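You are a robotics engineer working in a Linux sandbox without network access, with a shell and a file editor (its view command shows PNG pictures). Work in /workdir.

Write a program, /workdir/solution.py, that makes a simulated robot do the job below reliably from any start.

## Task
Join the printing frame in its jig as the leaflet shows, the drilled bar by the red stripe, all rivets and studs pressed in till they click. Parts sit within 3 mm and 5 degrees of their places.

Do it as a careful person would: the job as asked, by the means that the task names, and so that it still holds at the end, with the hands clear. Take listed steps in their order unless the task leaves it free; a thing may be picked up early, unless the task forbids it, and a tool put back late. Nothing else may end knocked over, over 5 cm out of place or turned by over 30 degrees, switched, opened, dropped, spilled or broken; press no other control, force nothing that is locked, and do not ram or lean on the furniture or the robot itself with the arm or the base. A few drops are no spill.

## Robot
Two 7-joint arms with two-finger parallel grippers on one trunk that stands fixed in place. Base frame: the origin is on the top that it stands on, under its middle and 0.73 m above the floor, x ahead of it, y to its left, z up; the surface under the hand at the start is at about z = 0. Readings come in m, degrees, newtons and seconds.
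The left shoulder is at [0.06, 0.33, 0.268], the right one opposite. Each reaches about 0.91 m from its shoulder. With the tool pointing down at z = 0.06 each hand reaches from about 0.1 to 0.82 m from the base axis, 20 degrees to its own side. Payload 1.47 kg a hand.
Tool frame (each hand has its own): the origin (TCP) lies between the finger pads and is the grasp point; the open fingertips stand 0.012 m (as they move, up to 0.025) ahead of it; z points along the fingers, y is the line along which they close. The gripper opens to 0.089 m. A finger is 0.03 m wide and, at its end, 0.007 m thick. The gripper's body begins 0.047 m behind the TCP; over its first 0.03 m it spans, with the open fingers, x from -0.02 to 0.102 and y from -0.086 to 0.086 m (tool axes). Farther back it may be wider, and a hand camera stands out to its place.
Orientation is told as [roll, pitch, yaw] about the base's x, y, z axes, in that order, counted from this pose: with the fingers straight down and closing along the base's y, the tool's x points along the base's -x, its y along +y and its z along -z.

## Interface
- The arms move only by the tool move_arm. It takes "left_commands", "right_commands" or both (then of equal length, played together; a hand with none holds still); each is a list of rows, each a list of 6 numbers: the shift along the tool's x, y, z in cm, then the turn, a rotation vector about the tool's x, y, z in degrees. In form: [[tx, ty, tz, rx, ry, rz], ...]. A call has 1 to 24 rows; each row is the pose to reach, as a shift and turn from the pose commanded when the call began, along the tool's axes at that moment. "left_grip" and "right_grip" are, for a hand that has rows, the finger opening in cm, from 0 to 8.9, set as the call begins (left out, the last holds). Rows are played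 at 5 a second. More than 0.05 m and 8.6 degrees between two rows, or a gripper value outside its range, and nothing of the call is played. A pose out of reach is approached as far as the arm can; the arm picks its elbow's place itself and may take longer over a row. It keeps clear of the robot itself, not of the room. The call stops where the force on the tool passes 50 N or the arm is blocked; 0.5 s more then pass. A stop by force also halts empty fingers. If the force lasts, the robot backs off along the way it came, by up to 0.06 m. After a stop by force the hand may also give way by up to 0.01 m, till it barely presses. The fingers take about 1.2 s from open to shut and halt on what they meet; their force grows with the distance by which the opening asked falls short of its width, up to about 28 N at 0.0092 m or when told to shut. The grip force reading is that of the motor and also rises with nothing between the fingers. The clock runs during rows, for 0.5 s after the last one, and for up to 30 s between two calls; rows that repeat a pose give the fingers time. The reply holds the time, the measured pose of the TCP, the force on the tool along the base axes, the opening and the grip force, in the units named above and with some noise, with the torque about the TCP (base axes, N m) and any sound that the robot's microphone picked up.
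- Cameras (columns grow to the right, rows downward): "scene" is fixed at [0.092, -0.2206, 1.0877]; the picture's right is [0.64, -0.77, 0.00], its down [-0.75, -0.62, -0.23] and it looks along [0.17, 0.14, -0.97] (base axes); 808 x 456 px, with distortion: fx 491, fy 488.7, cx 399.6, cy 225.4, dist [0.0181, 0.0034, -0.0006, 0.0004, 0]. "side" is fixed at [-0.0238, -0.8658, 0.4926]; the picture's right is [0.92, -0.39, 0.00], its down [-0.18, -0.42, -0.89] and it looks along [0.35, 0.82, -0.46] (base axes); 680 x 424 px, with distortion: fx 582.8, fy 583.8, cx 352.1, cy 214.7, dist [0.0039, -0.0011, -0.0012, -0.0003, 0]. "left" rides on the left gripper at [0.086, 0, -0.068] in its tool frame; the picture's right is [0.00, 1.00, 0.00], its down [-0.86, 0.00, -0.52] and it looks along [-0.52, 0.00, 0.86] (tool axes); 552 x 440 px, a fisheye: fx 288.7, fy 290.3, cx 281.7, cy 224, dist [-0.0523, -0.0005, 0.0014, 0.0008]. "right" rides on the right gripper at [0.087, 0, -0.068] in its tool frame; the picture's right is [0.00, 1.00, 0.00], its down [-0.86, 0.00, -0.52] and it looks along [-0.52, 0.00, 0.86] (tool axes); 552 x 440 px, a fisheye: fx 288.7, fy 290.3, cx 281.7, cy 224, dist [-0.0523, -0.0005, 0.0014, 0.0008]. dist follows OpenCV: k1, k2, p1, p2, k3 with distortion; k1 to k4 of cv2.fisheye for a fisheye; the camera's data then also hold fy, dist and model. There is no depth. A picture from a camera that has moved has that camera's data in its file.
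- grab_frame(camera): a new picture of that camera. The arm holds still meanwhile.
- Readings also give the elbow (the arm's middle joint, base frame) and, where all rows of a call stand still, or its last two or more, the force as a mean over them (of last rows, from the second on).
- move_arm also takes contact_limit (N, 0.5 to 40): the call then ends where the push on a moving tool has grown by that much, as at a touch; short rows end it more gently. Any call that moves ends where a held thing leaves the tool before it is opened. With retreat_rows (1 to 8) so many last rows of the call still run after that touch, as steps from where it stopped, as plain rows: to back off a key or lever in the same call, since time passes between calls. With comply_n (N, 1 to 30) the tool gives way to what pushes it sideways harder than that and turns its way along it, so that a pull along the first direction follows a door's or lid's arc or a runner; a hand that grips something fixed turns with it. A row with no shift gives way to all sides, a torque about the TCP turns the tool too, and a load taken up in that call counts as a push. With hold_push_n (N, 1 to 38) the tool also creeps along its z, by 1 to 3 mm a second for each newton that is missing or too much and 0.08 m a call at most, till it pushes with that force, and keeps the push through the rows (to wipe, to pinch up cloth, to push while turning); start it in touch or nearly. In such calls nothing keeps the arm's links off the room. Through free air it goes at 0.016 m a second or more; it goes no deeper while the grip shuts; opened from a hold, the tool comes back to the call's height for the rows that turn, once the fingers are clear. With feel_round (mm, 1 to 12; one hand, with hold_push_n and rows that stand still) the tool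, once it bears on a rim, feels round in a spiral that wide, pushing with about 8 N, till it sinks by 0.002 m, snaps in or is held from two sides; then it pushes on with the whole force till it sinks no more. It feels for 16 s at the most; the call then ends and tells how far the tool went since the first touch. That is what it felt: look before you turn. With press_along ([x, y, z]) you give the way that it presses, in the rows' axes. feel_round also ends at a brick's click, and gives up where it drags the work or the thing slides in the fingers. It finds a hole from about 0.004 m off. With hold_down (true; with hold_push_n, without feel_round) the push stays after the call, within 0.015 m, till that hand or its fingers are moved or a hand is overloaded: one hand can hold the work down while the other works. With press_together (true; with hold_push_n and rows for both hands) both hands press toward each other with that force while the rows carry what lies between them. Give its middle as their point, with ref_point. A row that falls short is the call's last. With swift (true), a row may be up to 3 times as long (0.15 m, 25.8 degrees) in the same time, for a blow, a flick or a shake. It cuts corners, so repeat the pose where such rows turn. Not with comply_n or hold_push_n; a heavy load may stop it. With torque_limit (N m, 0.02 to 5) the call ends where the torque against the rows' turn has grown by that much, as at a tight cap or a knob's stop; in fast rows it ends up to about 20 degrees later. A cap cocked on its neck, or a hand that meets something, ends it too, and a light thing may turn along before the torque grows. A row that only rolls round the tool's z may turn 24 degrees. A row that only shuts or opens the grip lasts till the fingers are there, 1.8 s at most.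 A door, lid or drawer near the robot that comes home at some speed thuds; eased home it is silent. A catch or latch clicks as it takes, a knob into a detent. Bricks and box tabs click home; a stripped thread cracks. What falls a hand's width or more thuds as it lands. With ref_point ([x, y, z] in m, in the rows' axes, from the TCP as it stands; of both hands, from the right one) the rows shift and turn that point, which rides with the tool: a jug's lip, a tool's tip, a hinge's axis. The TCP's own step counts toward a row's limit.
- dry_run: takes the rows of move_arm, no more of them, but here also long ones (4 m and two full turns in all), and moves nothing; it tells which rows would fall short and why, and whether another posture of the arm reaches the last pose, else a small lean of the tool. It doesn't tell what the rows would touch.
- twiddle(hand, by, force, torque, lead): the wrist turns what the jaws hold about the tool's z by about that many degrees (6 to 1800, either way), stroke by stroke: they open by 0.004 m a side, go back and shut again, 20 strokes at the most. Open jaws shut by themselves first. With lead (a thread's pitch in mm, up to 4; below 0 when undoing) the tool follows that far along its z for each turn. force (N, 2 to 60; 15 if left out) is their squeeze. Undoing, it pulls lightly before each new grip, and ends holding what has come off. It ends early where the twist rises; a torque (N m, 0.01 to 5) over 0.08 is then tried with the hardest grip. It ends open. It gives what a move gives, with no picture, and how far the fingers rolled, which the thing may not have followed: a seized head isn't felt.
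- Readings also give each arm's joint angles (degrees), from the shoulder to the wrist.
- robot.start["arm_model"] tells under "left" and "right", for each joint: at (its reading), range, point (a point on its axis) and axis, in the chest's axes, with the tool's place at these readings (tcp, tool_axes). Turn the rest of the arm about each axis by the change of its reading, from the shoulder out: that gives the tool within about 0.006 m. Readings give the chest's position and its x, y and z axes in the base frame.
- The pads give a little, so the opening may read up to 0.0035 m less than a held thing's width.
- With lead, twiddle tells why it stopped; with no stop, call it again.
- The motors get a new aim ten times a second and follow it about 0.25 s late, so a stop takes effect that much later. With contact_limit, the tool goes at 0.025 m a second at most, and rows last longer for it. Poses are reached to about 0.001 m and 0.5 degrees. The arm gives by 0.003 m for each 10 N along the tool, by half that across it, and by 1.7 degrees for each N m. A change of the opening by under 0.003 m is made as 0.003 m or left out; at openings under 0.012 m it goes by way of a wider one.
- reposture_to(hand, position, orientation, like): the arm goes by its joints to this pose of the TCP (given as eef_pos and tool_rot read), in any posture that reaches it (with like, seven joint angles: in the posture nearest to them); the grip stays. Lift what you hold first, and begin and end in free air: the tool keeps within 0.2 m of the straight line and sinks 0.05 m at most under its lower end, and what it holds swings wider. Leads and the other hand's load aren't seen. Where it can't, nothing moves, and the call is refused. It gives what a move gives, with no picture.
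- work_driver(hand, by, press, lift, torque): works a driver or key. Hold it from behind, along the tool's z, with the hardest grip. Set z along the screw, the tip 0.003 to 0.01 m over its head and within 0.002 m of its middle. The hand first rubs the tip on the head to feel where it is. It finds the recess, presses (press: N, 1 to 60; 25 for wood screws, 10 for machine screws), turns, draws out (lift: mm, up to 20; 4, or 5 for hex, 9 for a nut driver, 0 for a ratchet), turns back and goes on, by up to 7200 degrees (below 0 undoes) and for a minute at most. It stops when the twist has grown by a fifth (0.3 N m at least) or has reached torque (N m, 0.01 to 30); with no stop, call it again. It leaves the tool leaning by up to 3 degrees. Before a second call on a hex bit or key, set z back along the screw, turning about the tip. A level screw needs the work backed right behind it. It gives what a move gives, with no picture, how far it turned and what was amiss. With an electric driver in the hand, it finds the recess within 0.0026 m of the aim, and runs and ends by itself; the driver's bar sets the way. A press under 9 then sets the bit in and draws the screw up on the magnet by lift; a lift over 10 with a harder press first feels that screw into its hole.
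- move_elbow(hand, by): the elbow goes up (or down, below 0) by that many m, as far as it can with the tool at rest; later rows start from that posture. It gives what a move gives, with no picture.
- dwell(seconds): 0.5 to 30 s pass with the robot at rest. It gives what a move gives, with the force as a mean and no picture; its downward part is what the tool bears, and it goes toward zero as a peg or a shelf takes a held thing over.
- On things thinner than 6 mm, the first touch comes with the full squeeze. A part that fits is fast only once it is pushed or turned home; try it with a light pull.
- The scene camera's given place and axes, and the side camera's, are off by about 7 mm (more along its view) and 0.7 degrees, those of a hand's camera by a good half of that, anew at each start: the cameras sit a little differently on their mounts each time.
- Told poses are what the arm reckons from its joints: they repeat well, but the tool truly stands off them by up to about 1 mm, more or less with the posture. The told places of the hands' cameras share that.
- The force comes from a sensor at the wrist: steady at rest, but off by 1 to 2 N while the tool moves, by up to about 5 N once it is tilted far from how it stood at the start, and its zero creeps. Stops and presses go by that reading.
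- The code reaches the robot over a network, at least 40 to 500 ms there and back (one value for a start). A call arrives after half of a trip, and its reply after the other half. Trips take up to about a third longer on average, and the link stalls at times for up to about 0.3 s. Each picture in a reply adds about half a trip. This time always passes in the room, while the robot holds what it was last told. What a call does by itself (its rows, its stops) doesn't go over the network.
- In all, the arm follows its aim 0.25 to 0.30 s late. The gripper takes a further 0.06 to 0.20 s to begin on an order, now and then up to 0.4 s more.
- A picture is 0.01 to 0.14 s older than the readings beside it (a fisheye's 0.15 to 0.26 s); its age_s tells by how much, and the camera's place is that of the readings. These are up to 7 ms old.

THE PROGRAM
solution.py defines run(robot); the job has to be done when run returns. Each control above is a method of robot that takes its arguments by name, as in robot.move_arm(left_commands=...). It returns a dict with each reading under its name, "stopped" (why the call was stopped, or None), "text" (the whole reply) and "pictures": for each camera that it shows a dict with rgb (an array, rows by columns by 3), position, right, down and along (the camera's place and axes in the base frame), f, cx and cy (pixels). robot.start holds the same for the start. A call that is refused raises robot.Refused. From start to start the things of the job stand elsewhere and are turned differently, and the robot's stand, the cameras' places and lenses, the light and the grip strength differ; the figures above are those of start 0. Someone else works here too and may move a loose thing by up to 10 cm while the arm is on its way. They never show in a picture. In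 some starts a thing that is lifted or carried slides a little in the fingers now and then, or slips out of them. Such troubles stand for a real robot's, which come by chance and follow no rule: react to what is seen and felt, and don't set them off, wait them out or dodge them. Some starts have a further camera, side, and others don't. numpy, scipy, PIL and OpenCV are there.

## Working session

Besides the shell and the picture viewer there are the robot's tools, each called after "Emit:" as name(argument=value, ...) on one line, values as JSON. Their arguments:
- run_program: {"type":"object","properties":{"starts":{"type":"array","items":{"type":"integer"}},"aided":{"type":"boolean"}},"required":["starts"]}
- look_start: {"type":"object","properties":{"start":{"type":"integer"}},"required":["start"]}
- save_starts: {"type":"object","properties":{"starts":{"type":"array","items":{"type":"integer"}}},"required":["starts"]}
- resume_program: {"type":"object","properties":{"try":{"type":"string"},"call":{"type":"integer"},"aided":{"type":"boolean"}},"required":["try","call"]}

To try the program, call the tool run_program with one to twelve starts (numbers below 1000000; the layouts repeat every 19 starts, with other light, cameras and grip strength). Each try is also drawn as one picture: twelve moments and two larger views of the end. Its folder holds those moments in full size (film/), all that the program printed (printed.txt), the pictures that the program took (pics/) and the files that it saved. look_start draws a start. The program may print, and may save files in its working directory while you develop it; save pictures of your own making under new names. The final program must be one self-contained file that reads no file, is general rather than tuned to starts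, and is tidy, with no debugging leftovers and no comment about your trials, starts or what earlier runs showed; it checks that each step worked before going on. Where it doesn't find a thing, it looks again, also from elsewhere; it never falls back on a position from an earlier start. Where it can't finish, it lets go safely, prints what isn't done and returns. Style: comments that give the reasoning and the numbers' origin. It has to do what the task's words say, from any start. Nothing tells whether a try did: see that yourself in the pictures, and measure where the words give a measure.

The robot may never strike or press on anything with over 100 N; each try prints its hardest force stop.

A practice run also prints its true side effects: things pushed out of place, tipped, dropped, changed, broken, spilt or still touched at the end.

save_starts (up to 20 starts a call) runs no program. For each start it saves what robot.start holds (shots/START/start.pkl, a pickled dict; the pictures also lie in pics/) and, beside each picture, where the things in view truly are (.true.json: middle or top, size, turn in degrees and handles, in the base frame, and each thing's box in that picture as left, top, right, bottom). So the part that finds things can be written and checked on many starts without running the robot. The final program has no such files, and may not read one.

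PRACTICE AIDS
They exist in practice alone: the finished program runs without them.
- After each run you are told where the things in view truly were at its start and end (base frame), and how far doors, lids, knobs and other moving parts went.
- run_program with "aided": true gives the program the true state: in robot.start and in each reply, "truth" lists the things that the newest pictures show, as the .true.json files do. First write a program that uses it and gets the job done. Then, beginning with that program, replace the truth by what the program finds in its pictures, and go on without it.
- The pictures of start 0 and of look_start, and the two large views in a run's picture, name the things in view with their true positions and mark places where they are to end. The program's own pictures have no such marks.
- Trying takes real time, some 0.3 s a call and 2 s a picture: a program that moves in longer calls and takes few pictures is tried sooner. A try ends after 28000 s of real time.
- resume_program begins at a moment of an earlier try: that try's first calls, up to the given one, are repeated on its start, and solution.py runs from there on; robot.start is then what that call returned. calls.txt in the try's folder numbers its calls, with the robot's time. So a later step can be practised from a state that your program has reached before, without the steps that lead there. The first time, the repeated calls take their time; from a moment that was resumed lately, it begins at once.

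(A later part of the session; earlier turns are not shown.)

```bash
cd /workdir && cat src/f_scene.py src/bb_parts.py src/b_shapes.py src/a_geom.py
```

```text
# ---------------------------------------------------------------------------
# What is where
# ---------------------------------------------------------------------------

def seat(x, y, z, yaw=0):
    return upright(x * MM, y * MM, z * MM, yaw)


# The leaflet's steps in their order: the kind of part, and its place in the jig's frame.
STEPS = {
    "drilled long bar": ("drilled bar", seat(0, 92, 24)),
    "plain long bar": ("plain bar", seat(0, -92, 24)),
    "first short bar": ("short bar", seat(117, 0, 24, 90)),
    "second short bar": ("short bar", seat(-117, 0, 24, 90)),
    "first rivet": ("rivet", seat(117, 92, 36)),
    "second rivet": ("rivet", seat(-117, -92, 36)),
    "third rivet": ("rivet", seat(-117, 92, 36)),
    "fourth rivet": ("rivet", seat(117, -92, 36)),
    "first stud": ("stud", seat(50, 92, 36)),
    "second stud": ("stud", seat(-50, 92, 36))}
LONG_BARS = list(STEPS)[:2]

# The search for bars begins on the left and that for pins on the right, and goes on all over the table.
SIDES = {"bars": (0.32, 0.28), "pins": (0.33, -0.34)}
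ELSEWHERE = list(itertools.product((0.24, 0.44), (-0.45, -0.15, 0.13, 0.4)))

# Till the leaflet has been seen, the arms keep out of all the room that it could take up.
BACK_OF_TABLE = Thing("leaflet", [Solid([(x, y, z) for x, z in ((450, 0), (590, 270), (740, 270), (740, 0))
                                         for y in (-380, 300)], "paper")], np.eye(4))


class Scene:
    """The things that have been found, in the base frame."""

    def __init__(self):
        self.jig = self.board = None
        self.leaflet = BACK_OF_TABLE
        self.timber = None  # the middle of the bars as they were first seen, on the timber board
        self.loose = []  # parts that lie about
        self.built = {}  # parts in the jig, by their step

    def things(self, but=None):
        everything = [self.jig, self.board, self.leaflet, *self.built.values(), *self.loose]
        return [thing for thing in everything if thing is not None and thing is not but]

    def place(self, name):
        return self.jig.T @ STEPS[name][1]

    def pierced(self, name):
        """The steps of the bars that the pin of this step goes through."""
        shank = self.place(name)[:3, 3] - np.outer([6 * MM, 18 * MM], Z)
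        return [other for other, bar in self.built.items() if bar.kind in BARS and min(bar.gap(shank)) < 0]

    def move_jig(self, jig):
        self.built = {name: part.at(jig.T @ inv(self.jig.T) @ part.T) for name, part in self.built.items()}
        self.jig = jig

    def missing(self, kind):
        """How many parts of this kind are still needed and haven't been found."""
        needed = sum(STEPS[name][0] == kind for name in STEPS if name not in self.built)
        return needed - sum(part.kind == kind for part in self.loose)

    def forget(self, kinds, spot, radius):
        """Strikes the loose parts of these kinds round a spot off the list, and returns them."""
        gone = [part for part in self.loose if part.kind in kinds and np.abs(part.position - spot)[:2].max() < radius]
        self.loose = [part for part in self.loose if part not in gone]
        return gone


def finger_shape(opening):
    """Pad, blade and rib of the fingers' ends, in the tool's frame, as the hand's camera shows them."""
    half, tip = opening / 2 / MM, fingertip(opening) / MM
    return [box((-wide, wide), (side * (half + inner), side * (half + outer)), (tip - 40, tip - short), "black")
            for wide, inner, outer, short in ((13.9, 0.1, 2, 2), (16.4, 2, 7, 3.2), (8.4, 7, 13.9, 12.3))
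            for side in (-1, 1)]


def gripper_shape(opening, with_camera=True):
    """The gripper in the tool's frame, from the manual's figures and the pictures of it."""
    half, tip = opening / 2 / MM, fingertip(opening) / MM
    solids = [Solid([(x, y, -47) for x in (-20, 20) for y in (-50, 50)]
                    + [(x, y, -77) for x in (-22, 22) for y in (-56, 56)]
                    + [(x, y, -150) for x in (-39, 39) for y in (-45, 45)], "gripper")]
    for side in (-1, 1):
        solids.append(box((-15, 15), (side * half, side * (half + 7)), (tip - 40, tip), "gripper"))
        solids.append(Solid([(x, side * (half + y), tip - z) for x in (-8, 8)
                             for y, z in ((7, 12), (14, 12), (7, 40), (14, 40))], "gripper"))
        solids.append(Solid([(x, side * (half + y), tip - z) for x in (-16, 16)
                             for y, z in ((0, 40), (17, 39), (34, 56), (36, 66))]
                            + [(x, side * y, -70) for x in (-16, 16) for y in (10, 60)], "gripper"))
    if with_camera:
        solids.append(box((68, 110), (-18, 18), (-98, -50), "gripper"))
        solids.append(Solid([(x, y, z) for y in (-8, 8)
                             for x, z in ((30, -150), (30, -125), (80, -80), (100, -95))], "gripper"))
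    return solids


# Sizes in mm, measured in calibrated pictures and by touch.
# The jig: its x runs along the long bars, and the red stripe lies toward +y. Eight yellow stops
# with a lead-in stand 1.3 mm clear of the frame, which is 260 x 210 mm.
PLATE = 12
TIMBER = 9  # the board on which the bars are laid out


def jig_shape():
    solids = [box((-149.7, 149.7), (-124.8, 124.8), (0, PLATE), "plate"),
              box((-70.2, 70.2), (111, 121.3), (PLATE, PLATE + 0.3), "red", True)]
    section = [(1.3, PLATE), (10.9, PLATE), (10.9, 30), (3.7, 30), (1.3, 26.3)]
    for i, j in itertools.product((-1, 1), repeat=2):
        solids.append(Solid([(i * x, j * (105 + y), z) for x in (93.5, 128.9) for y, z in section], "yellow"))
        solids.append(Solid([(i * (130 + x), j * y, z) for y in (68.6, 103.8) for x, z in section], "yellow"))
    return solids


def hole(x, y, z, radius=4):
    return turned([(z - 0.05, radius), (z + 0.05, radius)], "hole", (x, y), True)


def bar_shape(half, tongue_side, bore, drilled=()):
    """A bar as it lies in the frame: 26 mm wide, 24 mm high, with a half lap at each end."""
    solids = [box((26.6 - half, half - 26.6), (-13, 13), (-12, 12), "wood")]
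    for end in (-1, 1):
        faces = (tongue_side * 0.1, tongue_side * 12)
        solids.append(box((end * (half - 26.6), end * half), (-13, 13), faces, "wood"))
        solids += [hole(end * (half - 13), 0, z, bore / 2) for z in faces]
    return solids + [hole(x, 0, z) for x in drilled for z in (-12, 12)]


def pin_shape(material, head, length):
    """A rivet or stud: its origin lies under the head, and its shank points along -z."""
    return [turned(head, material), turned([(0, 3.8), (2.3 - length, 3.8), (-length, 2.45)], material)]


def pin_size(pin):
    """The width of a pin's head and the length of its shank."""
    return 2 * pin.solids[0].corners[:, 0].max(), -pin.solids[1].corners[:, 2].min()


def half_length(bar):
    return np.abs(bar.solids[1].corners[:, 0]).max()


JIG = jig_shape()
BARS = {"drilled bar": bar_shape(130, -1, 8, (-50, 50)),
        "plain bar": bar_shape(130, -1, 8),
        "short bar": bar_shape(105, 1, 9)}
BOARD_HOLES = [(x, y, 33) for x in (-30, 30) for y in (-65, 0, 65)]
RIVET_BOARD = [box((-70, 70), (-110, 110), (0, 9), "timber"), box((-50, 50), (-90, 90), (9, 33), "wood"),
               *(hole(*at) for at in BOARD_HOLES)]
PINS = {"rivet": pin_shape("black", [(0, 7.85), (8.7, 7.85), (9.7, 7.25)], 21),
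        "stud": pin_shape("red", [(0, 9.9), (11.3, 9.9), (19.6, 5.9)], 14)}
HEAD_MIDDLE = 5 * MM
DROOP = {"rivet": 12, "stud": 0}  # degrees by which a lying pin's shank points down
# The leaflet stands like an easel; its origin is the middle of its foot, and it leans toward +y.
LEAFLET = [Solid([(x, y, z) for x in (-210, 210) for y, z in ((0, 0), (138, 265), (192, 0))], "paper")]


# ---------------------------------------------------------------------------
# Shapes: every thing is a few convex solids
# ---------------------------------------------------------------------------

class Solid:
    """A convex body of one material. A marking (hole, stripe) takes up no room."""

    def __init__(self, corners_mm, material, marking=False):
        self.corners, self.material, self.marking = np.array(corners_mm, float) * MM, material, marking
        hull = ConvexHull(self.corners)
        _, first, face = np.unique(np.round(hull.equations, 6) + 0.0, axis=0,
                                   return_index=True, return_inverse=True)
        self.planes, face = hull.equations[first], face.ravel()
        # An edge: its two corners and the two faces that meet in it.
        self.edges = np.array([(*np.delete(triangle, k), face[i], face[other])
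                               for i, triangle in enumerate(hull.simplices)
                               for k, other in enumerate(hull.neighbors[i]) if face[i] < face[other]])
        self.middle = self.corners.mean(0)
        self.radius = np.linalg.norm(self.corners - self.middle, axis=1).max()

    def entry(self, origin, rays):
        """How far each ray runs till it enters the solid; infinite where it misses."""
        result = np.full(len(rays), np.inf)
        offset = self.middle - origin
        near = offset @ offset - (rays @ offset) ** 2 < self.radius ** 2
        if near.any():
            slope = rays[near] @ self.planes[:, :3].T
            t = -(self.planes[:, :3] @ origin + self.planes[:, 3]) / np.where(slope == 0, 1e-12, slope)
            enter, leave = np.where(slope < 0, t, 0).max(1), np.where(slope >= 0, t, np.inf).min(1)
            result[near] = np.where(enter < leave, enter, np.inf)
        return result

    def gap(self, points):
        """Distance from the solid, negative inside; beside its edges somewhat too small."""
        return (points @ self.planes[:, :3].T + self.planes[:, 3]).max(-1)


def box(xs, ys, zs, material, marking=False):
    return Solid(list(itertools.product(xs, ys, zs)), material, marking)


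def turned(profile, material, at=(0, 0), marking=False):
    """A body of revolution about z from (z, radius) pairs."""
    around = np.radians(np.arange(0, 360, 15))
    return Solid([(at[0] + r * np.cos(a), at[1] + r * np.sin(a), z) for z, r in profile for a in around],
                 material, marking)


class Thing:
    """A shape at a pose."""

    def __init__(self, kind, solids, T):
        self.kind, self.solids, self.T = kind, solids, T

    @property
    def position(self):
        return self.T[:3, 3]

    def at(self, T):
        return Thing(self.kind, self.solids, T)

    def corners(self):
        return apply(self.T, np.vstack([solid.corners for solid in self.solids if not solid.marking]))

    def gap(self, points):
        local = apply(inv(self.T), points)
        return np.min([solid.gap(local) for solid in self.solids if not solid.marking], axis=0)

    def joined(self, others):
        """This thing and some others as a single one."""
        solids = [Solid(apply(inv(self.T) @ other.T, solid.corners) / MM, solid.material, solid.marking)
                  for other in others for solid in other.solids]
        return Thing(self.kind, self.solids + solids, self.T)


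def fingertip(opening):
    """How far the fingertips stand ahead of the TCP: they swing on links 55 mm long."""
    return np.sqrt(0.055 ** 2 - (opening / 2 - 0.009) ** 2) - 0.0299
import collections
import contextlib
import functools
import itertools
import re

import cv2
import numpy as np
from scipy.spatial import ConvexHull
from scipy.spatial.transform import Rotation

MM = 0.001
X, Y, Z = np.eye(3)
DOWN = np.diag([-1.0, 1.0, -1.0])  # tool axes at roll = pitch = yaw = 0


# ---------------------------------------------------------------------------
# Poses: 4 x 4 matrices in the base frame, in metres and degrees
# ---------------------------------------------------------------------------

def unit(v):
    return v / np.linalg.norm(v, axis=-1, keepdims=True)


def rot(axis, degrees):
    return Rotation.from_rotvec(unit(np.asarray(axis, float)) * np.radians(degrees)).as_matrix()


def pose(position=(0, 0, 0), axes=np.eye(3)):
    T = np.eye(4)
    T[:3, :3], T[:3, 3] = axes, position
    return T


def inv(T):
    return pose(-T[:3, :3].T @ T[:3, 3], T[:3, :3].T)


def apply(T, points):
    return np.asarray(points, float) @ T[:3, :3].T + T[:3, 3]


def nudge(twist):
    """The pose for a shift (m) and a rotation vector (rad)."""
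    return pose(twist[:3], Rotation.from_rotvec(twist[3:]).as_matrix())


def shifted(T, by):
    return pose(T[:3, 3] + by, T[:3, :3])


def between(A, B, share):
    turn = Rotation.from_matrix(A[:3, :3].T @ B[:3, :3]).as_rotvec()
    return pose(A[:3, 3] + share * (B[:3, 3] - A[:3, 3]),
                A[:3, :3] @ Rotation.from_rotvec(share * turn).as_matrix())


def apart(A, B):
    """Distance and angle between two poses."""
    return (np.linalg.norm(A[:3, 3] - B[:3, 3]),
            np.degrees(Rotation.from_matrix(A[:3, :3].T @ B[:3, :3]).magnitude()))


def angle(a, b):
    return np.degrees(np.arccos(np.clip(unit(a) @ unit(b), -1, 1)))


def axes_from(z, y):
    """Right-handed axes with this z, and with y as near to the given one as may be."""
    z = unit(np.asarray(z, float))
    x = unit(np.cross(y, z))
    return np.column_stack([x, np.cross(z, x), z])


def upright(x, y, z, yaw):
    return pose((x, y, z), rot(Z, yaw))


def looking_down(position, yaw, pitch=0.0):
    return pose(position, rot(Z, yaw) @ rot(Y, pitch) @ DOWN)
```

```bash
cd /workdir && cat src/dd_find.py; cat dev/base.py dev/mk.sh dev/sum.sh dev/ed.py
```

```text
# ---------------------------------------------------------------------------
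# Finding things
# ---------------------------------------------------------------------------

TABLE = ((0.0, 0.72), (-0.62, 0.56))  # its extent in x and y
CELL = 3 * MM


def plan_map(views, material, points):
    """How much the views agree that the material is at these points, and how many see each."""
    total, count = 0, 0
    for view in views:
        pixels = view.project(points)
        seen = view.sample(view.clear(), pixels)
        total, count = total + seen * view.sample(view.map(material), pixels), count + seen
    return total / np.maximum(count, 1), count


def grid(area, z, cell=CELL):
    x, y = np.meshgrid(*(np.arange(low, high, cell) for low, high in area))
    return np.dstack([x, y, np.full(x.shape, z)])


def search(views, patches, yaws, count=1):
    """The likeliest places of a pattern on the table, as (score, pose), best first.

    A patch is a level rectangle in mm: (material, z, x range, y range, weight). The weights of a
    pattern add up to about 1, the score of a perfect match; those below 0 ask for a clear margin.
    """
    layers = {(material, z): plan_map(views, material, grid(TABLE, z * MM))[0] for material, z, *_ in patches}
    size = int(max(np.hypot(np.abs(xs).max(), np.abs(ys).max()) for _, _, xs, ys, _ in patches) * MM / CELL) + 2
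    cells = grid([(-size, size + 1)] * 2, 0, 1) * CELL / MM
    scores = []
    for yaw in yaws:
        x, y, _ = np.moveaxis(cells @ rot(Z, yaw), -1, 0)
        kernels = dict.fromkeys(layers, 0)
        for material, z, xs, ys, weight in patches:
            inside = step(np.min([x - min(xs), max(xs) - x, y - min(ys), max(ys) - y], axis=0), -1.5, 1.5)
            kernels[material, z] = kernels[material, z] + weight * inside / inside.sum()
        scores.append(sum(cv2.filter2D(layers[key], -1, kernel, borderType=cv2.BORDER_CONSTANT)
                          for key, kernel in kernels.items()))
    best, turn = np.max(scores, axis=0), np.argmax(scores, axis=0)
    peaks = np.argwhere(best == cv2.dilate(best, np.ones((7, 7))))
    places = grid(TABLE, 0)
    return [(best[i, j], upright(*places[i, j], yaws[turn[i, j]]))
            for i, j in peaks[np.argsort(-best[tuple(peaks.T)])[:count]]]


def find_jig(views):
    """The jig, by its yellow stops round a blue plate and by the stripe, or None."""
    patches = [("red", PLATE, (-65, 65), (110, 122), 0.35), ("plate", PLATE, (-90, 90), (-65, 65), 0.25)]
    for i, j in itertools.product((-1, 1), repeat=2):
        patches.append(("yellow", 26, (94 * i, 128 * i), (106 * j, 116 * j), 0.08))
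        patches.append(("yellow", 26, (131 * i, 141 * i), (69 * j, 103 * j), 0.08))
    score, T = search(views, patches, np.arange(0, 360, 4))[0]
    return fit(Thing("jig", JIG, T), views, FLAT, (14, 10, 6, 4, 3)) if score > 0.45 else None


def find_board(views):
    """The rivets' board, a light block on a dark base, or None."""
    patches = [("wood", 33, (-46, 46), (-86, 86), 0.6), ("timber", 9, (-66, 66), (-106, 106), 0.4)]
    for side in (-1, 1):
        patches.append(("timber", 9, (76 * side, 96 * side), (-100, 100), -0.25))
        patches.append(("timber", 9, (-60, 60), (116 * side, 136 * side), -0.25))
    score, T = search(views, patches, np.arange(0, 180, 4))[0]
    board = fit(Thing("board", RIVET_BOARD, T), views, FLAT, (12, 8, 5, 3))
    return board if score > 0.4 and support(board, views) > 0.3 else None


def find_leaflet(views):
    """The leaflet, which faces the robot from the back of the table, or None.

    Its paper is lighter or darker than the table, as the light falls. So the search goes by the
    step in brightness across its four edges, which has one sign along an edge.
    """
    foot, top = LEAFLET[0].corners[:2]
    across, up = np.array([-2 * foot[0], 0, 0]), top - foot
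    share = np.linspace(0.05, 0.95, 10)[:, None]
    edges = np.array([foot + share * across, top + share * across, foot + share * up, foot + across + share * up])
    inward = 4 * MM * unit(np.array([up, -up, across, -across]))[:, None]
    images = [np.log(view.colour.mean(2) + 0.1) for view in views]

    def ranked(xs, ys, yaws):
        places, rows = np.array(list(itertools.product(xs, ys, [0]))), []
        for yaw in yaws:
            points = places[:, None, None, None] + np.array([edges + inward, edges - inward]) @ rot(Z, yaw).T
            score = 0
            for view, image in zip(views, images):
                pixels = view.project(points)
                light, seen = view.sample(image, pixels), view.sample(view.clear(), pixels).min(1)
                score += np.abs((seen * np.clip((light[:, 0] - light[:, 1]) / 0.1, -1, 1)).sum(2)).sum(1)
            rows += [(score[k], *places[k, :2], yaw) for k in np.argsort(-score)[:3]]
        return sorted(rows, reverse=True)

    # It stands between the jig and the wall. Of the 40 edge points in a view, a fifth must show.
    rough = ranked(np.arange(0.42, 0.62, 0.005), np.arange(-0.2, 0.15, 0.007), np.arange(-110, -69, 1.5))
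    fine = np.arange(-2, 3)
    score, x, y, yaw = max(ranked(x + 2 * MM * fine, y + 2 * MM * fine, yaw + 0.5 * fine)[0]
                           for _, x, y, yaw in rough[:12])
    note('leaflet', np.round([score, x, y, yaw], 3))
    return Thing("leaflet", LEAFLET, upright(x, y, 0, yaw)) if score > 8 * len(views) else None


def find_bars(views, known, spot, radius, count):
    """Up to `count` bars round a spot, besides the known things, however they have come to lie."""
    candidates = []
    # Their tops are this high on the table, on the timber board or the jig's plate, and on other things.
    for half, top in itertools.product((130, 105), (25, 34, 46, 58)):
        patches = [("wood", top, (4 - half, half - 4), (-11, 11), 1.0)]
        for side in (-1, 1):
            patches.append(("wood", top, (-half, half), (16 * side, 24 * side), -0.4))
            patches.append(("wood", top, ((half + 5) * side, (half + 20) * side), (-11, 11), -0.1))
        candidates += [(score, half, shifted(T, (top - 12) * MM * Z))
                       for score, T in search(views, patches, np.arange(0, 180, 3), 12)
                       if score > 0.2 and np.abs(T[:3, 3] - spot)[:2].max() < radius]
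    bars, tried = [], []
    for score, _, T in sorted(candidates, key=lambda candidate: -candidate[0]):
        others, spine = [*known, *bars], np.outer(np.linspace(-75 * MM, 75 * MM, 16), X)
        taken = [np.median(thing.gap(apply(T, spine))) < 3 * MM for thing in others if thing.kind != "jig"]
        if any(taken) or any(apart(T, U)[0] < 0.025 and abs(T[:3, 0] @ U[:3, 0]) > 0.98 for U in tried):
            continue
        if len(bars) == count or len(tried) == count + 8:
            break
        # The length that the search preferred isn't trusted: every kind of bar is tried at the
        # best place that was found for its own length, on each of its four faces.
        fits = []
        for kind, solids in BARS.items():
            near = [(other, U) for other, half, U in candidates if (half == 105) == (kind == "short bar")
                    and abs((U[:3, 3] - T[:3, 3]) @ T[:3, 1]) < 12 * MM and apart(U, T)[0] < 0.06]
            for roll in (0, 90, 180, 270) if near else ():
                U = max(near, key=lambda candidate: candidate[0])[1] @ pose(axes=rot(X, roll))
                bar = fit(Thing(kind, solids, U), views, FREE, (10, 6, 3), others)
                fits.append((bar_evidence(bar, views, others), bar))
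        bar = fit(max(fits, key=lambda entry: entry[0])[1], views, FREE, (4, 3, 3), others)
        note('  bar', tw(bar.T), ' '.join('%s%.1f' % (b.kind[0], e) for e, b in fits), round(score, 2), round(support(bar, views, others), 2))
        tried.append(T)
        if room_around(apply(bar.T, spine), 0, others) > 5 * MM and support(bar, views, others) > 0.55:
            bars.append(bar)
    return bars


def bar_evidence(bar, views, others):
    """How well the views bear a bar out. Its ends and holes tell most about its kind and side."""
    outlines = [Outline(view, bar, others).measure(3) for view in views]
    hits, local, material = (np.concatenate(part) for part in
                             zip(*[(o.hits(), o.local, o.material) for o in outlines]))
    telling = (np.abs(local[:, 0]) > half_length(bar) - 28 * MM) | (material == "hole")
    # A bar on its back looks much like an upright one 12 mm lower, but bars seldom float.
    foot = bar.corners()[:, 2].min() / MM
    return ((hits - 0.4) * np.where(telling, 3, 1)).sum() / 100 - 0.25 * max(foot - 14, -2 - foot, 0)


class Blots:
    """Small patches of a pin's colour in a view, where no known thing accounts for them."""

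    def __init__(self, view, material, known):
        self.view, self.map = view, view.map(material)
        height, width = self.map.shape
        pixels = np.mgrid[:width:2, :height:2].T + 0.5
        depth, what = view.cast(pixels.reshape(-1, 2), known + view.held)

        def full_size(values):
            small = cv2.erode(values.astype(np.float32).reshape(pixels.shape[:2]), np.ones((3, 3)))
            return cv2.resize(small, (width, height), interpolation=cv2.INTER_NEAREST)

        depth[np.isin(what, (material, "hole", "paper"))] = 0  # the leaflet has pictures of pins
        self.depth = full_size(np.minimum(depth, 9)) * view.clear()
        if material == "black":
            # Shade can be as dark as a rivet, but not much darker than everything round it.
            # On the jig's dark plate, it is the hue that tells.
            around = cv2.morphologyEx(view.colour, cv2.MORPH_CLOSE, np.ones((45, 45)))
            darker = step((view.colour / (around + 0.01)).min(2), 0.85, 0.62)
            self.map = self.map * np.where(full_size(what == "plate"), 1 - view.map("plate"), darker)

    def at(self, pixels, distance):
        """The likeness at these pixels, and whether something so far away would show there."""
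        seen = self.view.sample(self.depth, pixels) > distance - 5 * MM
        return self.view.sample(self.map, pixels) * seen, seen

    def at_points(self, points):
        return self.at(self.view.project(points), np.linalg.norm(points - self.view.T[:3, 3], axis=-1))

    def match(self, heads, tips, radius):
        """-1 to 1: how well pins from these heads to these tips would fill the blots, and no more."""
        distance = np.linalg.norm(heads - self.view.T[:3, 3], axis=-1)[:, None]
        scale = self.view.focal[0] / distance
        head = self.view.project(heads)
        shank = self.view.project(tips) - head
        length = np.linalg.norm(shank, axis=1, keepdims=True) + 1e-9
        along = shank / length * scale
        across = along[:, ::-1] * [1, -1]
        rim = radius + 3 * MM
        waist = head + along * np.maximum(0.8 * length / scale, rim)
        inside = [head + side * (radius - 2.5 * MM) * across for side in (-1, 1)] + [head - 3 * MM * along]
        inside += [head + share * shank for share in (0.45, 0.7, 0.92)]
        outside = [at + side * by * across for at, by in ((head, rim), (waist, 7 * MM)) for side in (-1, 1)]
        outside += [head - rim * along, head + along * np.maximum(length / scale + 5 * MM, rim)]
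        filled, seen = self.at(np.stack(inside, 1), distance)
        spilt, _ = self.at(np.stack(outside, 1), distance)
        return (filled + 0.5 * ~seen).mean(1) - seen.mean(1) * spilt.mean(1)


def pin_at(kind, head, direction):
    """A pin with the middle of its head here and its shank pointing this way."""
    axes = axes_from(-direction, np.cross(direction, [0.6, 0.8, 0.01]))
    return Thing(kind, PINS[kind], pose(head + HEAD_MIDDLE * direction, axes))


def pin_evidence(pin, views, others):
    """The views' support for the outline of a pin's head and of its shank."""
    return [support(pin, views, others, lambda outline: outline.solid == part) for part in (0, 1)]


def pins_in_holes(views, places, known):
    """The pins that stand in holes at these places, which are on the wood's top."""
    pins = []
    for place in places:
        tries = [Thing(kind, solids, pose(place)) for kind, solids in PINS.items()]
        for pin in tries:
            least = [view.sample(view.map(pin.solids[0].material), view.project(place + 8 * MM * Z))
                     for view in views if view.sees(place + 8 * MM * Z)]
            if least and np.median(least) > 0.5:
                pin = fit(pin, views, FREE * [0.2, 0.2, 0.2, HELD, HELD, HELD], (6, 4, 3), known)
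                if pin_evidence(pin, views, known)[0] > 0.45 and np.linalg.norm(pin.position - place) < 5 * MM:
                    pins.append(pin.at(shifted(pin.T, max(place[2] - pin.position[2], 0) * Z)))
    return pins


def likely_pins(views, kind, known, spot, radius):
    """Guesses at a pin that lies about round a spot, besides the known things, the likeliest first."""
    rise = np.linspace(-0.9, 1, 160)  # directions that are spread evenly, by the golden angle
    turn = 2.39996 * np.arange(160)
    directions = np.column_stack([np.sqrt(1 - rise ** 2) * np.cos(turn), np.sqrt(1 - rise ** 2) * np.sin(turn), rise])
    model = Thing(kind, PINS[kind], np.eye(4))
    width, length = pin_size(model)
    blots = [Blots(view, model.solids[0].material, known) for view in views]

    def clearance(points):
        return np.minimum(points[:, 2], room_around(points[:, None], 0, known))

    # A head can only be where all views that see the place show its colour, and it lies on something.
    area = [(max(at - radius, low), min(at + radius, high)) for at, (low, high) in zip(spot, TABLE)]
    heads = np.array([grid(area, z, 2 * MM) for z in np.arange(4 * MM, 56 * MM, 2 * MM)]).reshape(-1, 3)
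    lookers = np.zeros(len(heads))
    for blot in blots:
        colour, seen = blot.at_points(heads)
        heads, lookers = (values[(colour > 0.4) | ~seen] for values in (heads, lookers + seen))
    heads = heads[lookers >= 2]
    height = clearance(heads)
    heads, height = (values[(height > 3.5 * MM) & (height < 22 * MM)] for values in (heads, height))
    if not len(heads):
        return
    scores = []
    for direction in directions:
        tips = heads + (length + HEAD_MIDDLE) * direction
        match = np.mean([blot.match(heads, tips, width / 2) for blot in blots], axis=0)
        scores.append(match - (clearance(tips) < -2 * MM))
    scores = np.transpose(scores) - np.maximum(height - 11 * MM, 0)[:, None] / 0.05
    for _ in range(8):
        i, k = np.unravel_index(scores.argmax(), scores.shape)
        if scores[i, k] < 0.45:
            return
        yield pin_at(kind, heads[i], directions[k])
        scores[np.ix_(np.linalg.norm(heads - heads[i], axis=1) < 8 * MM, directions @ directions[k] > 0.8)] = -1


def loose_pin(views, guesses, known, least):
    """The best of the pins that are fitted from these guesses and have this much evidence, or None.

    Head and shank together give 1.2 to 1.7 in good light; blots that only look like a pin, below 1.
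    """
    best, most = None, least
    for guess in guesses:
        # Shade spoils the guesses by a few mm, so the fit begins both with a narrow and a wide search.
        for reaches in ((5, 4, 3, 3), (12, 9, 6, 4, 3, 3)):
            pin = fit(guess, views, FREE * [0.3, 0.3, 0.3, 1, 1, 1], reaches, known)
            evidence = pin_evidence(pin, views, known)
            note('  pin', tw(guess.T)[:3], (-guess.T[:3, 2]).round(2), np.round(evidence, 2), tw(pin.T)[:3], (-pin.T[:3, 2]).round(2))
            separate = room_around(apply(pin.T, [HEAD_MIDDLE * Z]), 0, known) > 2 * MM
            if separate and evidence[0] > 0.35 and sum(evidence) > most:
                best, most = pin.at(shifted(pin.T, max(-pin.corners()[:, 2].min(), 0) * Z)), sum(evidence)
            if most > 1.35:
                return best
    return best
import sys,pickle,glob,json,os,time
_s=''.join(open(f).read() for f in sorted(glob.glob('/workdir/src/[a-y]*.py'))); open('/workdir/v/all_src.py','w').write(_s); exec(compile(_s,'/workdir/v/all_src.py','exec'))
np.set_printoptions(precision=4,suppress=True,linewidth=170)
def draw(view,things,k=2,crop=None,meas=True):
    im=np.clip(view.colour[:,:,::-1]*150,0,255).astype(np.uint8); im=cv2.resize(im,None,fx=k,fy=k,interpolation=cv2.INTER_CUBIC)
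    for t in things:
        o=Outline(view,t,[u for u in things if u is not t]).measure(3)
        for p,h in zip(o.pixel,o.hits()):
            cv2.circle(im,tuple(np.round(((p+0.5)*k-0.5)*16).astype(int)),16,(0,255,0) if h>0.4 else (255,0,255),-1,cv2.LINE_AA,4)
    cs,_=cv2.findContours(cv2.resize(view.clear(),None,fx=k,fy=k).astype(np.uint8),cv2.RETR_LIST,cv2.CHAIN_APPROX_NONE); cv2.drawContours(im,cs,-1,(255,128,0),1)
    if crop is not None:
        P,s=crop; c=(view.project(np.array(P))+0.5)*k; im=cv2.getRectSubPix(im,(s,s),(float(c[0]),float(c[1])))
    return im
def mosaic(ims,n,name='/workdir/v/a.png'):
    ims=list(ims)
    while len(ims)%n: ims.append(ims[0]*0)
    cv2.imwrite(name,np.vstack([np.hstack(ims[i:i+n]) for i in range(0,len(ims),n)]))
def dimfit(groups,fn,par,free,reaches=(8,6,4,3,3,3),cams=True):
    """groups: list of (thing, freedom, views, others); fits poses, camera mounts and shape parameters"""
    cl=list({id(v.camera):v.camera for g in groups for v in g[2]}.values()) if cams else []
    n=len(free)+6*len(groups)+6*len(cl)
    for reach in reaches:
        base=fn(**par); D=[[ (b.corners-a.corners)/0.01 for a,b in zip(base,fn(**{**par,k:par[k]+0.01}))] for k in free]
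        H=np.zeros((n,n)); g=np.zeros(n); E=[]
        for gi,(t,fr,views,oth) in enumerate(groups):
            t.solids=base
            for v in views:
                o=Outline(v,t,oth).measure(reach)
                if not len(o.local): continue
                e,rate,w=o.errors(); J=np.zeros((len(e),n)); rl=rate@t.T[:3,:3]
                for si,s in enumerate(base):
                    m=o.solid==si
                    if not m.any(): continue
                    i0,i1=s.edges[o.edge[m],0],s.edges[o.edge[m],1]
                    f=(np.linalg.norm(o.local[m]-s.corners[i0],axis=1)/np.linalg.norm(s.corners[i1]-s.corners[i0],axis=1))[:,None]
                    for k in range(len(free)): J[m,k]=((D[k][si][i0]*(1-f)+D[k][si][i1]*f)*rl[m]).sum(1)
                a=len(free)+6*gi; J[:,a:a+6]=np.hstack([rl,np.cross(o.local,rl)])*np.array(fr)
                if cams:
                    a=len(free)+6*len(groups)+6*[id(c) for c in cl].index(id(v.camera)); rc=rate@v.T[:3,:3]
                    J[:,a:a+6]=-np.hstack([rc,np.cross(apply(inv(v.T),w),rc)])
                W=o.weights(e,reach); H+=(J.T*W)@J; g+=(J.T*W)@e; E+=list(o.hits())
        H+=np.diag(np.r_[[0.3]*len(free),([4e4]*3+[100]*3)*(len(groups)+len(cl))]); x=np.linalg.solve(H,g)
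        for k,name in enumerate(free): par[name]+=x[k]
        for gi,G in enumerate(groups): a=len(free)+6*gi; G[0].T=G[0].T@nudge(x[a:a+6])
        for ci,c in enumerate(cl): a=len(free)+6*len(groups)+6*ci; c.mount=c.mount@nudge(x[a:a+6])
    for G in groups: G[0].solids=fn(**par)
    print('hits %.2f'%np.mean(E),{k:round(float(v),2) for k,v in par.items()})
    return par
def tw(T): return np.r_[T[:3,3]*1000,Rotation.from_matrix(T[:3,:3]).as_rotvec(degrees=True)].round(2)
def load(run):
    D=pickle.load(open(glob.glob(f'/workdir/runs/{run}log.pkl' if run.endswith('/') else f'/workdir/runs/{run}*/log.pkl')[0],'rb')); st=D['start']
    def tool(r,h): return pose(r[h+'_eef_pos'],Rotation.from_euler('xyz',r[h+'_tool_rot'],degrees=True).as_matrix()@DOWN)
    C={h:Camera(st['pictures'][h],tool(st,h)) for h in ('left','right')}; V=[]
    for l in D['log']:
        h=l['cam']; p=dict(l['pic']); p['rgb']=cv2.imdecode(p['rgb'],1)
        if h not in C: V.append(p); continue
        v=View(C[h],p,tool(l['read'],h),l['read'][h+'_width']); v.hand=h; v.truth=l['truth']; v.read=l['read']; v.n=l['n']; V.append(v)
    return st,C,V
def loadcal(n,run='007'):
    st,C,V=load(f'{run}_start{n}'); M,JT=pickle.load(open('/workdir/v/mounts.pkl','rb'))[n]
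    for h in C: C[h].mount=M[h]
    return st,[v for v in V if v.hand=='left'],[v for v in V if v.hand=='right'],JT
SH={**BARS,**PINS,'jig':JIG,'board':RIVET_BOARD,'leaflet':LEAFLET}
def loadrun(run,ck=None):
    """views with calibrated cameras and the things of a checkpoint"""
    d=f'/workdir/runs/{run}' if run.endswith('/') else glob.glob(f'/workdir/runs/{run}*')[0]; st,C,V=load(run)
    cks=sorted(glob.glob(d+'/ck_*.pkl'),key=lambda f:int(f.split('_')[-1][:-4]))
    K=pickle.load(open(cks[-1] if ck is None else f'{d}/ck_{ck}.pkl' if isinstance(ck,int) else ck,'rb'))
    for h in C: C[h].mount=K['arms'][h].get('told_mount',np.eye(4))@K['arms'][h]['mount']
    up=lambda t: None if t is None else BACK_OF_TABLE if t=='back' else Thing(t[0],SH[t[0]],t[1])
    sc=Scene(); sc.timber=K.get('timber',np.array([.32,.28,0])); sc.jig,sc.board,sc.leaflet=up(K['jig']),up(K['board']),up(K['leaflet']); sc.loose=[up(t) for t in K['loose']]; sc.built={k:up(t) for k,t in K['built'].items()}
    return st,V,sc
def note(*a): print(*a)
class Fake:
    class Refused(Exception): pass
    def __init__(s,n): s.start=pickle.load(open(f'/workdir/shots/{n}/start.pkl','rb'))
def fakejob(n):
    job=Job(Fake(n)); sc=job.scene
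    tr=json.load(open(glob.glob(f'/workdir/shots/{n}/**/*scene.true.json',recursive=True)[0]))['things']
    for f in glob.glob(f'/workdir/shots/{n}/**/*.true.json',recursive=True):
        tr+=[t for t in json.load(open(f))['things'] if not any(t['centre']==u['centre'] for u in tr)]
    job.truth=tr
    for t in tr:
        T=upright(*t['centre'][:2],0,t['yaw'])
        if 'jig' in t['name']: sc.jig=Thing('jig',JIG,T)
        if 'leaflet' in t['name']: sc.leaflet=Thing('leaflet',LEAFLET,T@pose((0,-0.096,0)))
        if 'rivet board' in t['name']: sc.board=Thing('board',RIVET_BOARD,T)
    for a in (job.left,job.right):
        T=looking_down((0.33,0.44*a.side,0.26),120*a.side); q=a.linkage.postures(T); a.q=q[a.strain(q).argmin()]; a.T=a.aim=T
    return job
def ckjob(run,ck):
    """a Job at a checkpoint, with both arms parked"""
    st,V,sc=loadrun(run,ck); F=Fake.__new__(Fake); F.start=st; job=Job(F); vars(job.scene).update(vars(sc))
    for a in job.arms:
        T=looking_down((0.33,0.44*a.side,0.26),120*a.side); q=a.linkage.postures(T); a.q=q[a.strain(q).argmin()]; a.T=a.aim=T
    return job,V
# usage: mk.sh [extra dev file] [checkpoint path]
cd /workdir; cat src/[a-z]*.py dev/rec.py > solution.py
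if [ -n "$2" ]; then python - "$2" >> solution.py <<'PY'
import sys,base64
print("import base64\nCK=_pk.loads(base64.b64decode(%r))"%base64.b64encode(open(sys.argv[1],'rb').read()).decode())
print("_init=Job.__init__\ndef _new(s,r):\n    r.start=dict(r.start,pictures={h:r.r.grab_frame(camera=h)['pictures'][h] for h in ('left','right')}); _init(s,r); restore(s,CK)\nJob.__init__=_new")
PY
fi
if [ -n "$1" ] && [ "$1" != "-" ]; then cat dev/$1.py >> solution.py; fi
python -m pyflakes solution.py 2>/dev/null | grep -v "imported but"; python -c "import ast;ast.parse(open('solution.py').read())"
# usage: sum.sh run-prefix
for d in /workdir/runs/$1*; do echo "== $d"; grep "TROUBLE\|Traceback\|Error\|lay down\| drag \|refused\|heard: thud" $d/trace.txt | sed 's/.*heard: thud.*/  THUD/' | cut -c1-150; tail -1 $d/printed.txt; done
def sub(f,a,b):
    f=f if '/' in f else [g for g in __import__('glob').glob('/workdir/src/*.py') if g.split('/')[-1].startswith(f+'_')][0]
    s=open(f).read(); assert s.count(a)==1,(f,a,s.count(a)); open(f,'w').write(s.replace(a,b))
```

```bash
cd /workdir && sed -n 358,392p src/g_job.py; cat dev/rec.py; grep -n "def best_fit" -A22 src/d_vision.py; grep -n "^def fit" -A30 src/d_vision.py
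```

```text
    def fetch(self, name):
        """Takes a part for a step, to put it in or else to lay it down better. Returns the arm that has it."""
        kind = STEPS[name][0]
        part = self.seek(kind)[0]
        self.tried.append(part.position)
        for arm in self.arms_for(part.position):
            self.use(arm)
            if kind in PINS:
                part = self.inspect_pin(arm, part)
            best = self.plan_take(arm, part, name) or self.plan_take(arm, part)
            stuck = kind in PINS and part.T[2, 2] < 0.9 and (not best or self.misses > 2)
            if stuck and self.drag(arm, part):
                return None
            if best:
                return self.take(arm, part, *best)
        raise Trouble("there is no way to take a %s" % kind)

    def take(self, arm, part, grip, postures):
        """Takes a part, after a last look from above in case it has been moved meanwhile."""
        scene, others, is_bar = self.scene, self.scene.things(but=part), part.kind in BARS
        note('take', part.kind, tw(grip.load.T)[:3], np.round(-grip.load.T[:3, 2], 2), 'opening %.1f' % (grip.opening / MM), 'tool', np.round(grip.T[:3, 2], 2))
        self.misses += 1
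        arm.set_opening(grip.opening)
        arm.travel(postures[0])
        scene.loose = [other for other in scene.loose if other is not part]
        with losing(part.position):
            if not is_bar:
                arm.ease(shifted(grip.T, 0.04 * Z))
            spread, reaches = (BAR_BELOW, (10, 6, 4, 3)) if is_bar else (PIN_BELOW, (8, 5, 3, 3))
            seen, share = best_fit([part], [arm.look()], spread, reaches, others)
            note('below', np.round((seen.position - part.position) / MM, 1), tw(seen.T @ inv(part.T))[3:], 'support %.2f' % share)
            # The hand's own shade may hide a pin that has just been measured, so each miss asks for less.
            if share < (0.5 if is_bar else 0.3 / self.misses):
                raise Trouble("the %s isn't where it was" % part.kind)


import pickle as _pk, time as _tm
class Recorder:
    """Development only: logs calls and keeps the pictures."""
    def __init__(s, robot, quiet=False):
        s.r=robot; s.start=robot.start; s.Refused=robot.Refused; s.log=[]; s.n=0; s.last=robot.start; s.t0=_tm.time(); s.lines=[]; s.quiet=quiet
    def say(s,*a):
        s.lines.append(' '.join(str(x) for x in a))
        if not s.quiet: print(*a)
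    def __getattr__(s, name):
        def f(**kw):
            try: r=getattr(s.r,name)(**kw)
            except s.Refused as e:
                s.say('  [refused %s: %s]'%(name,e)); raise
            s.n+=1
            if name=='grab_frame':
                c=kw['camera']; p=dict(r['pictures'][c]); p['rgb']=cv2.imencode('.png',p['rgb'])[1]
                s.log.append(dict(n=s.n,cam=c,pic=p,truth=r.get('truth'),read={k:v for k,v in s.last.items() if k not in('pictures','text','truth','arm_model')}))
                s.say('  [%d picture %d %s]'%(s.n,len(s.log)-1,c))
            elif 'left_eef_pos' in r:
                s.last=r; h=kw.get('hand') or ('left' if 'left_commands' in kw else 'right')
                extra=[l.replace('the force on the tool changed by as much as was asked; the commanded pose now lies on the row\'s line, as far along as the tool got','touch') for l in r['text'].split('\n') if not re.match(r'(t:|left_|right_|chest|left joints|right joints)',l)]
                opt={k:(np.round(v,2).tolist()) for k,v in kw.items() if k not in('hand','position','orientation','left_commands','right_commands','like')}
                dq=' dq=%.0f'%np.abs(np.array(kw['like'])-r[h+'_joint angles']).max() if 'like' in kw else ''
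                s.say('  [%d %s %s t=%.0f/%.0f p=%s r=%s F=%s w=%.1f/%.0f q=%s%s %s %s]'%(s.n,name[:4],h[0],r['t'],_tm.time()-s.t0,np.round(np.array(r[h+'_eef_pos'])*1000,1).tolist(),r[h+'_tool_rot'],r[h+'_ft_force'],r[h+'_width']*1000,r[h+'_finger_force'],np.round(r[h+'_joint angles']).astype(int).tolist(),dq,opt or '',' | '.join(extra)))
            return r
        return f
    def save(s):
        _pk.dump(dict(start=s.start,log=s.log),open('log.pkl','wb')); open('trace.txt','w').write('\n'.join(s.lines)+'\n')


def tw(T): return np.r_[T[:3,3]*1000,Rotation.from_matrix(T[:3,:3]).as_rotvec(degrees=True)].round(1).tolist()
def note(*a): REC.say('  #',REC.n,*a)
_SH={**BARS,**PINS,'jig':JIG,'board':RIVET_BOARD,'leaflet':LEAFLET}
def checkpoint(job,tag):
    pk=lambda t: None if t is None else (t.kind,t.T) if t is not BACK_OF_TABLE else 'back'
    sc=job.scene
    st=dict(timber=sc.timber,jig=pk(sc.jig),board=pk(sc.board),leaflet=pk(sc.leaflet),loose=[pk(t) for t in sc.loose],built={k:pk(t) for k,t in sc.built.items()},
        arms={a.name:dict(mount=a.camera.mount,grey=a.camera.grey,aim=a.aim,load=pk(a.load),tries=a.tries) for a in job.arms},
        job=dict(done=job.done,attempts=job.attempts-collections.Counter([tag]),leads=job.leads,bearings={k:[] for k in job.bearings},in_doubt=job.in_doubt,closed_up=job.closed_up,misses=job.misses,tried=job.tried),n=REC.n)
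    _pk.dump(st,open('ck_%d.pkl'%REC.n,'wb')); note('=====',tag,job.attempts[tag],'t=%.0f'%REC.last['t'])
def restore(job,st):
    up=lambda t: None if t is None else BACK_OF_TABLE if t=='back' else Thing(t[0],_SH[t[0]],t[1])
    sc=job.scene; sc.timber=st.get('timber',np.array([.32,.28,0])); sc.jig,sc.board,sc.leaflet=up(st['jig']),up(st['board']),up(st['leaflet']); sc.loose=[up(t) for t in st['loose']]; sc.built={k:up(t) for k,t in st['built'].items()}
    for a in job.arms:
        d=st['arms'][a.name]; a.camera.mount,a.camera.grey,a.aim,a.load,a.tries=d.get('told_mount',np.eye(4))@d['mount'],d['grey'],d['aim'],up(d['load']),d.get('tries',0)
    vars(job).update(st.get('job',{})); REC.n=st.get('n',0)
_run=run
def run(robot):
    global REC
    REC=Recorder(robot,True)
    try: go(REC)
    except Exception:
        import traceback; REC.say(traceback.format_exc()); raise
    finally: REC.save()
go=_run
_line=Arm.line
def line(self,T,*a,**k):
    r=_line(self,T,*a,**k); REC.lines[-1]+=' err=%s'%np.r_[(self.T[:3,3]-self.aim[:3,3])*1000,Rotation.from_matrix(self.T[:3,:3]@self.aim[:3,:3].T).as_rotvec(degrees=True)].round(1).tolist(); return r
Arm.line=line
301:def best_fit(guesses, views, spread, reaches, others, axes=np.eye(3), enough=0.7):
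302-    """The best supported of the fits that begin at these guesses, and its support."""
303-    best, most = None, -1
304-    for guess in guesses:
305-        thing = fit(guess, views, spread, reaches, others, axes)
306-        share = support(thing, views, others)
307-        if share > most + 0.03:
308-            best, most = thing, share
309-        if most > enough:
310-            break
311-    return best, most
312-
313-
314-def calibrate(camera, views, jig):
315-    """Finds how the camera sits on the hand, and the jig's pose, from pictures of the jig.
316-
317-    The fingers, which are in every picture, tell where the camera is; the jig, seen from several
318-    sides, tells how it is turned. Each picture may be off by the arm's own error.
319-    """
320-    # Unknowns: the mount (the manual's errors), the jig, and a slip for each picture.
321-    spread = np.r_[[3 * MM] * 2, 5 * MM, [0.006] * 3, 10 * FLAT, np.tile([0.5 * MM] * 3 + [0.002] * 3, len(views))]
322-    total = np.zeros(len(spread))
323-    for reach in (16, 12, 8, 6, 4, 3, 3):
264:def fit(thing, views, spread=FREE, reaches=(6, 4, 3, 3), others=(), axes=np.eye(3)):
265-    """The thing, moved along and about these axes till its edges match those in the views.
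266-
267-    The search for edges narrows from reach to reach (pixels), and stray edges lose their weight.
268-    """
269-    thing, total = thing.at(thing.T), np.zeros(6)
270-    for reach in reaches:
271-        outlines = [Outline(view, thing, others).measure(reach) for view in views]
272-        for _ in range(3):
273-            H, g = np.diag(1 / spread ** 2), -total / spread ** 2
274-            for outline in outlines:
275-                error, rate, world = outline.errors()
276-                J = np.hstack([rate @ axes, np.cross(world - thing.position, rate) @ axes])
277-                weighted = J.T * outline.weights(error, reach)
278-                H, g = H + weighted @ J, g + weighted @ error
279-            change = np.linalg.solve(H, g)
280-            total += change
281-            frame = pose(thing.position, axes)
282-            thing.T = frame @ nudge(change) @ inv(frame) @ thing.T
283-    return thing
284-
285-
286-def support(thing, views, others=(), where=None):
287-    """The share of the thing's visible edge points at which the views do show an edge.
288-
289-    A thing in plain view gets 0.6 to 0.9, and a wrong guess seldom over 0.3; a rivet in shade or
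290-    between the black fingers gets half as much. The limits that callers ask for lie between. Ten
291-    points are added to the count, so that a few chance hits prove nothing.
292-    """
293-    hits = []
294-    for view in views:
```

```bash
cd /workdir && grep -h "down out" runs/019*/trace.txt runs/020*/trace.txt runs/018*/trace.txt | awk '{print $0}' | cut -c1-90 | sort | uniq -c | sort -k1,1nr | head -5; grep -n "second short\|down out\|slid\|built\|TROUBLE" runs/020_start84/trace.txt | head -60; ls runs/020_start84 | head -50
```

```text
      2   # 87 down out -1.5 aside 0.0 [-1.6  0.5 -1.1]
      2   # 88 down out -1.5 aside 0.0 [-1.9  0.5 -1.1]
      1   # 100 down out -1.5 aside 0.0 [-2.2 -0.4 -1.3]
      1   # 102 down out -1.5 aside 0.0 [-2.   0.7 -1.1]
      1   # 104 down out -1.5 aside 0.0 [-1.5  0.7 -1.6]
80:  # 65 down out -1.5 aside 0.0 [-0.7 -0.9 -0.4]
82:  # 66 slid [-0.5, -0.5, -0.2, -0.1, 0.1, -0.1]
89:  # 71 built drilled long bar [0.3, 0.2, 0.0, 0.0, 0.0, 179.8] support 0.88
115:  # 88 down out -1.5 aside 0.0 [-2.5  0.5 -1.1]
117:  # 89 slid [0.2, 1.1, 0.4, 0.1, 0.2, 0.0]
124:  # 94 built plain long bar [-0.1, -0.8, -0.0, 0.0, 0.0, 180.0] support 0.82
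150:  # 111 down out 1.0 aside 0.0 [0.9 0.9 4.9]
152:  # 112 slid [0.2, 0.8, 2.6, -0.1, -0.3, 0.1]
159:  # 117 built first short bar [-0.2, -0.3, 0.0, -0.0, -0.0, -179.8] support 0.89
160:  # 117 ===== second short bar 1 t=236
185:  # 134 down out 1.0 aside 0.0 [ 0.4 -0.6  5. ]
190:  # 138 down out 1.4 aside 0.0 [ 0.8 -1.   5. ]
195:  # 142 down out 1.3 aside 1.4 [1.  0.7 4.5]
197:  # 143 slid [0.5, -0.7, 4.6, -0.3, 0.4, -0.0]
204:  # 148 built second short bar [-1.1, 1.1, -0.0, 0.0, 0.0, -179.7] support 0.64
219:  # 158 built plain long bar [0.5, 5.9, -0.0, 0.0, 0.0, 177.4] support 0.89
283:  # 194 built drilled long bar [0.4, 0.0, 0.0, -0.0, -0.0, -179.9] support 0.83
284:  # 194 built first short bar [0.6, -0.3, 0.0, -0.0, -0.0, -180.0] support 0.78
295:  # 201 built first rivet [0.1, 0.2, 2.0, -0.1, 0.0, 0.0] support 0.59
301:  # 205 built drilled long bar [0.2, -0.0, 0.0, -0.0, 0.0, -179.8] support 0.79
302:  # 205 built first short bar [0.6, -0.3, 0.0, -0.0, -0.0, -179.9] support 0.86
398:  # 268 built plain long bar [-0.0, 5.9, -0.0, 0.0, 0.0, 177.4] support 0.73
399:  # 268 built second short bar [0.0, 0.8, -0.0, -0.0, 0.0, 179.9] support 0.39
438:  # 296 built second rivet [0.0, -0.0, 1.5, 0.0, 0.0, -0.0] support 0.03
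439:  # 296 TROUBLE the second rivet doesn't seem to stand in its hole
450:  # 305 built drilled long bar [0.1, -0.3, 0.0, 0.0, 0.0, -179.7] support 0.75
451:  # 305 built plain long bar [-0.2, 5.1, -0.0, 0.0, 0.0, 177.7] support 0.88
452:  # 305 built first short bar [0.2, -0.5, 0.0, -0.0, 0.0, -179.8] support 0.79
453:  # 305 built second short bar [0.5, 1.7, -0.0, 0.0, -0.0, -179.6] support 0.49
454:  # 305 built first rivet [0.3, 0.3, -0.2, -0.2, 0.1, -0.0] support 0.55
455:  # 305 built second rivet [-0.1, -0.0, 8.5, -0.0, 0.1, 0.0] support 0.07
470:  # 316 built drilled long bar [-0.2, 0.9, 0.0, -0.0, -0.0, 180.0] support 0.67
484:  # 326 built plain long bar [-0.3, -5.4, -0.0, 0.0, 0.0, 177.3] support 0.24
702:  # 467 TROUBLE no short bar is to be seen
703:  # 467 ===== second short bar 2 t=992
713:  # 476 built drilled long bar [0.1, 0.9, 0.0, -0.0, -0.0, 180.0] support 0.78
714:  # 476 built plain long bar [-0.4, -0.9, -0.0, -0.0, -0.0, -180.0] support 0.75
715:  # 476 built first short bar [0.5, -0.4, 0.0, -0.0, 0.0, -179.8] support 0.78
716:  # 476 built first rivet [0.2, 0.7, 0.4, -0.4, 0.1, -0.0] support 0.51
885:  # 591 TROUBLE no short bar is to be seen
886:  # 591 ===== second short bar 3 t=1276
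896:  # 600 built drilled long bar [0.2, 0.6, 0.0, -0.0, -0.0, 179.9] support 0.80
897:  # 600 built plain long bar [0.6, -1.1, -0.0, 0.0, -0.0, -180.0] support 0.74
898:  # 600 built first short bar [0.4, -0.5, 0.0, -0.0, 0.0, -179.7] support 0.75
899:  # 600 built first rivet [0.3, 0.7, -0.1, -0.3, 0.1, -0.0] support 0.51
1066:  # 715 TROUBLE no short bar is to be seen
1067:  # 715 ===== second short bar 4 t=1564
1077:  # 724 built drilled long bar [0.1, 0.8, 0.0, -0.0, -0.0, 180.0] support 0.78
1078:  # 724 built plain long bar [0.1, -1.1, -0.0, 0.0, -0.0, -179.9] support 0.70
1079:  # 724 built first short bar [0.4, -0.3, 0.0, -0.0, 0.0, -179.7] support 0.76
1080:  # 724 built first rivet [0.1, 0.7, 0.3, -0.4, 0.1, -0.0] support 0.49
1243:  # 839 TROUBLE no short bar is to be seen
1244:  # 839 ===== second short bar 5 t=1839
1254:  # 848 built drilled long bar [0.2, 0.7, 0.0, -0.0, -0.0, 180.0] support 0.78
1255:  # 848 built plain long bar [0.7, -1.1, -0.0, -0.0, 0.0, 180.0] support 0.67
1256:  # 848 built first short bar [0.4, -0.4, 0.0, 0.0, 0.0, -179.8] support 0.78
1257:  # 848 built first rivet [0.3, 0.6, 0.0, -0.3, 0.2, 0.0] support 0.54
1431:  # 964 TROUBLE no short bar is to be seen
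1432:  # 964 ===== second short bar 6 t=2122
1442:  # 973 built drilled long bar [0.1, 0.7, 0.0, -0.0, -0.0, 180.0] support 0.80
calls.txt
ck_0.pkl
ck_1089.pkl
ck_117.pkl
ck_1213.pkl
ck_1336.pkl
ck_1459.pkl
ck_148.pkl
ck_1583.pkl
ck_1706.pkl
ck_1829.pkl
ck_1951.pkl
ck_2076.pkl
ck_209.pkl
ck_2200.pkl
ck_236.pkl
ck_296.pkl
ck_467.pkl
ck_591.pkl
ck_71.pkl
ck_715.pkl
ck_839.pkl
ck_94.pkl
ck_964.pkl
film
film.png
log.pkl
pics
printed.txt
solution.py
trace.txt
```

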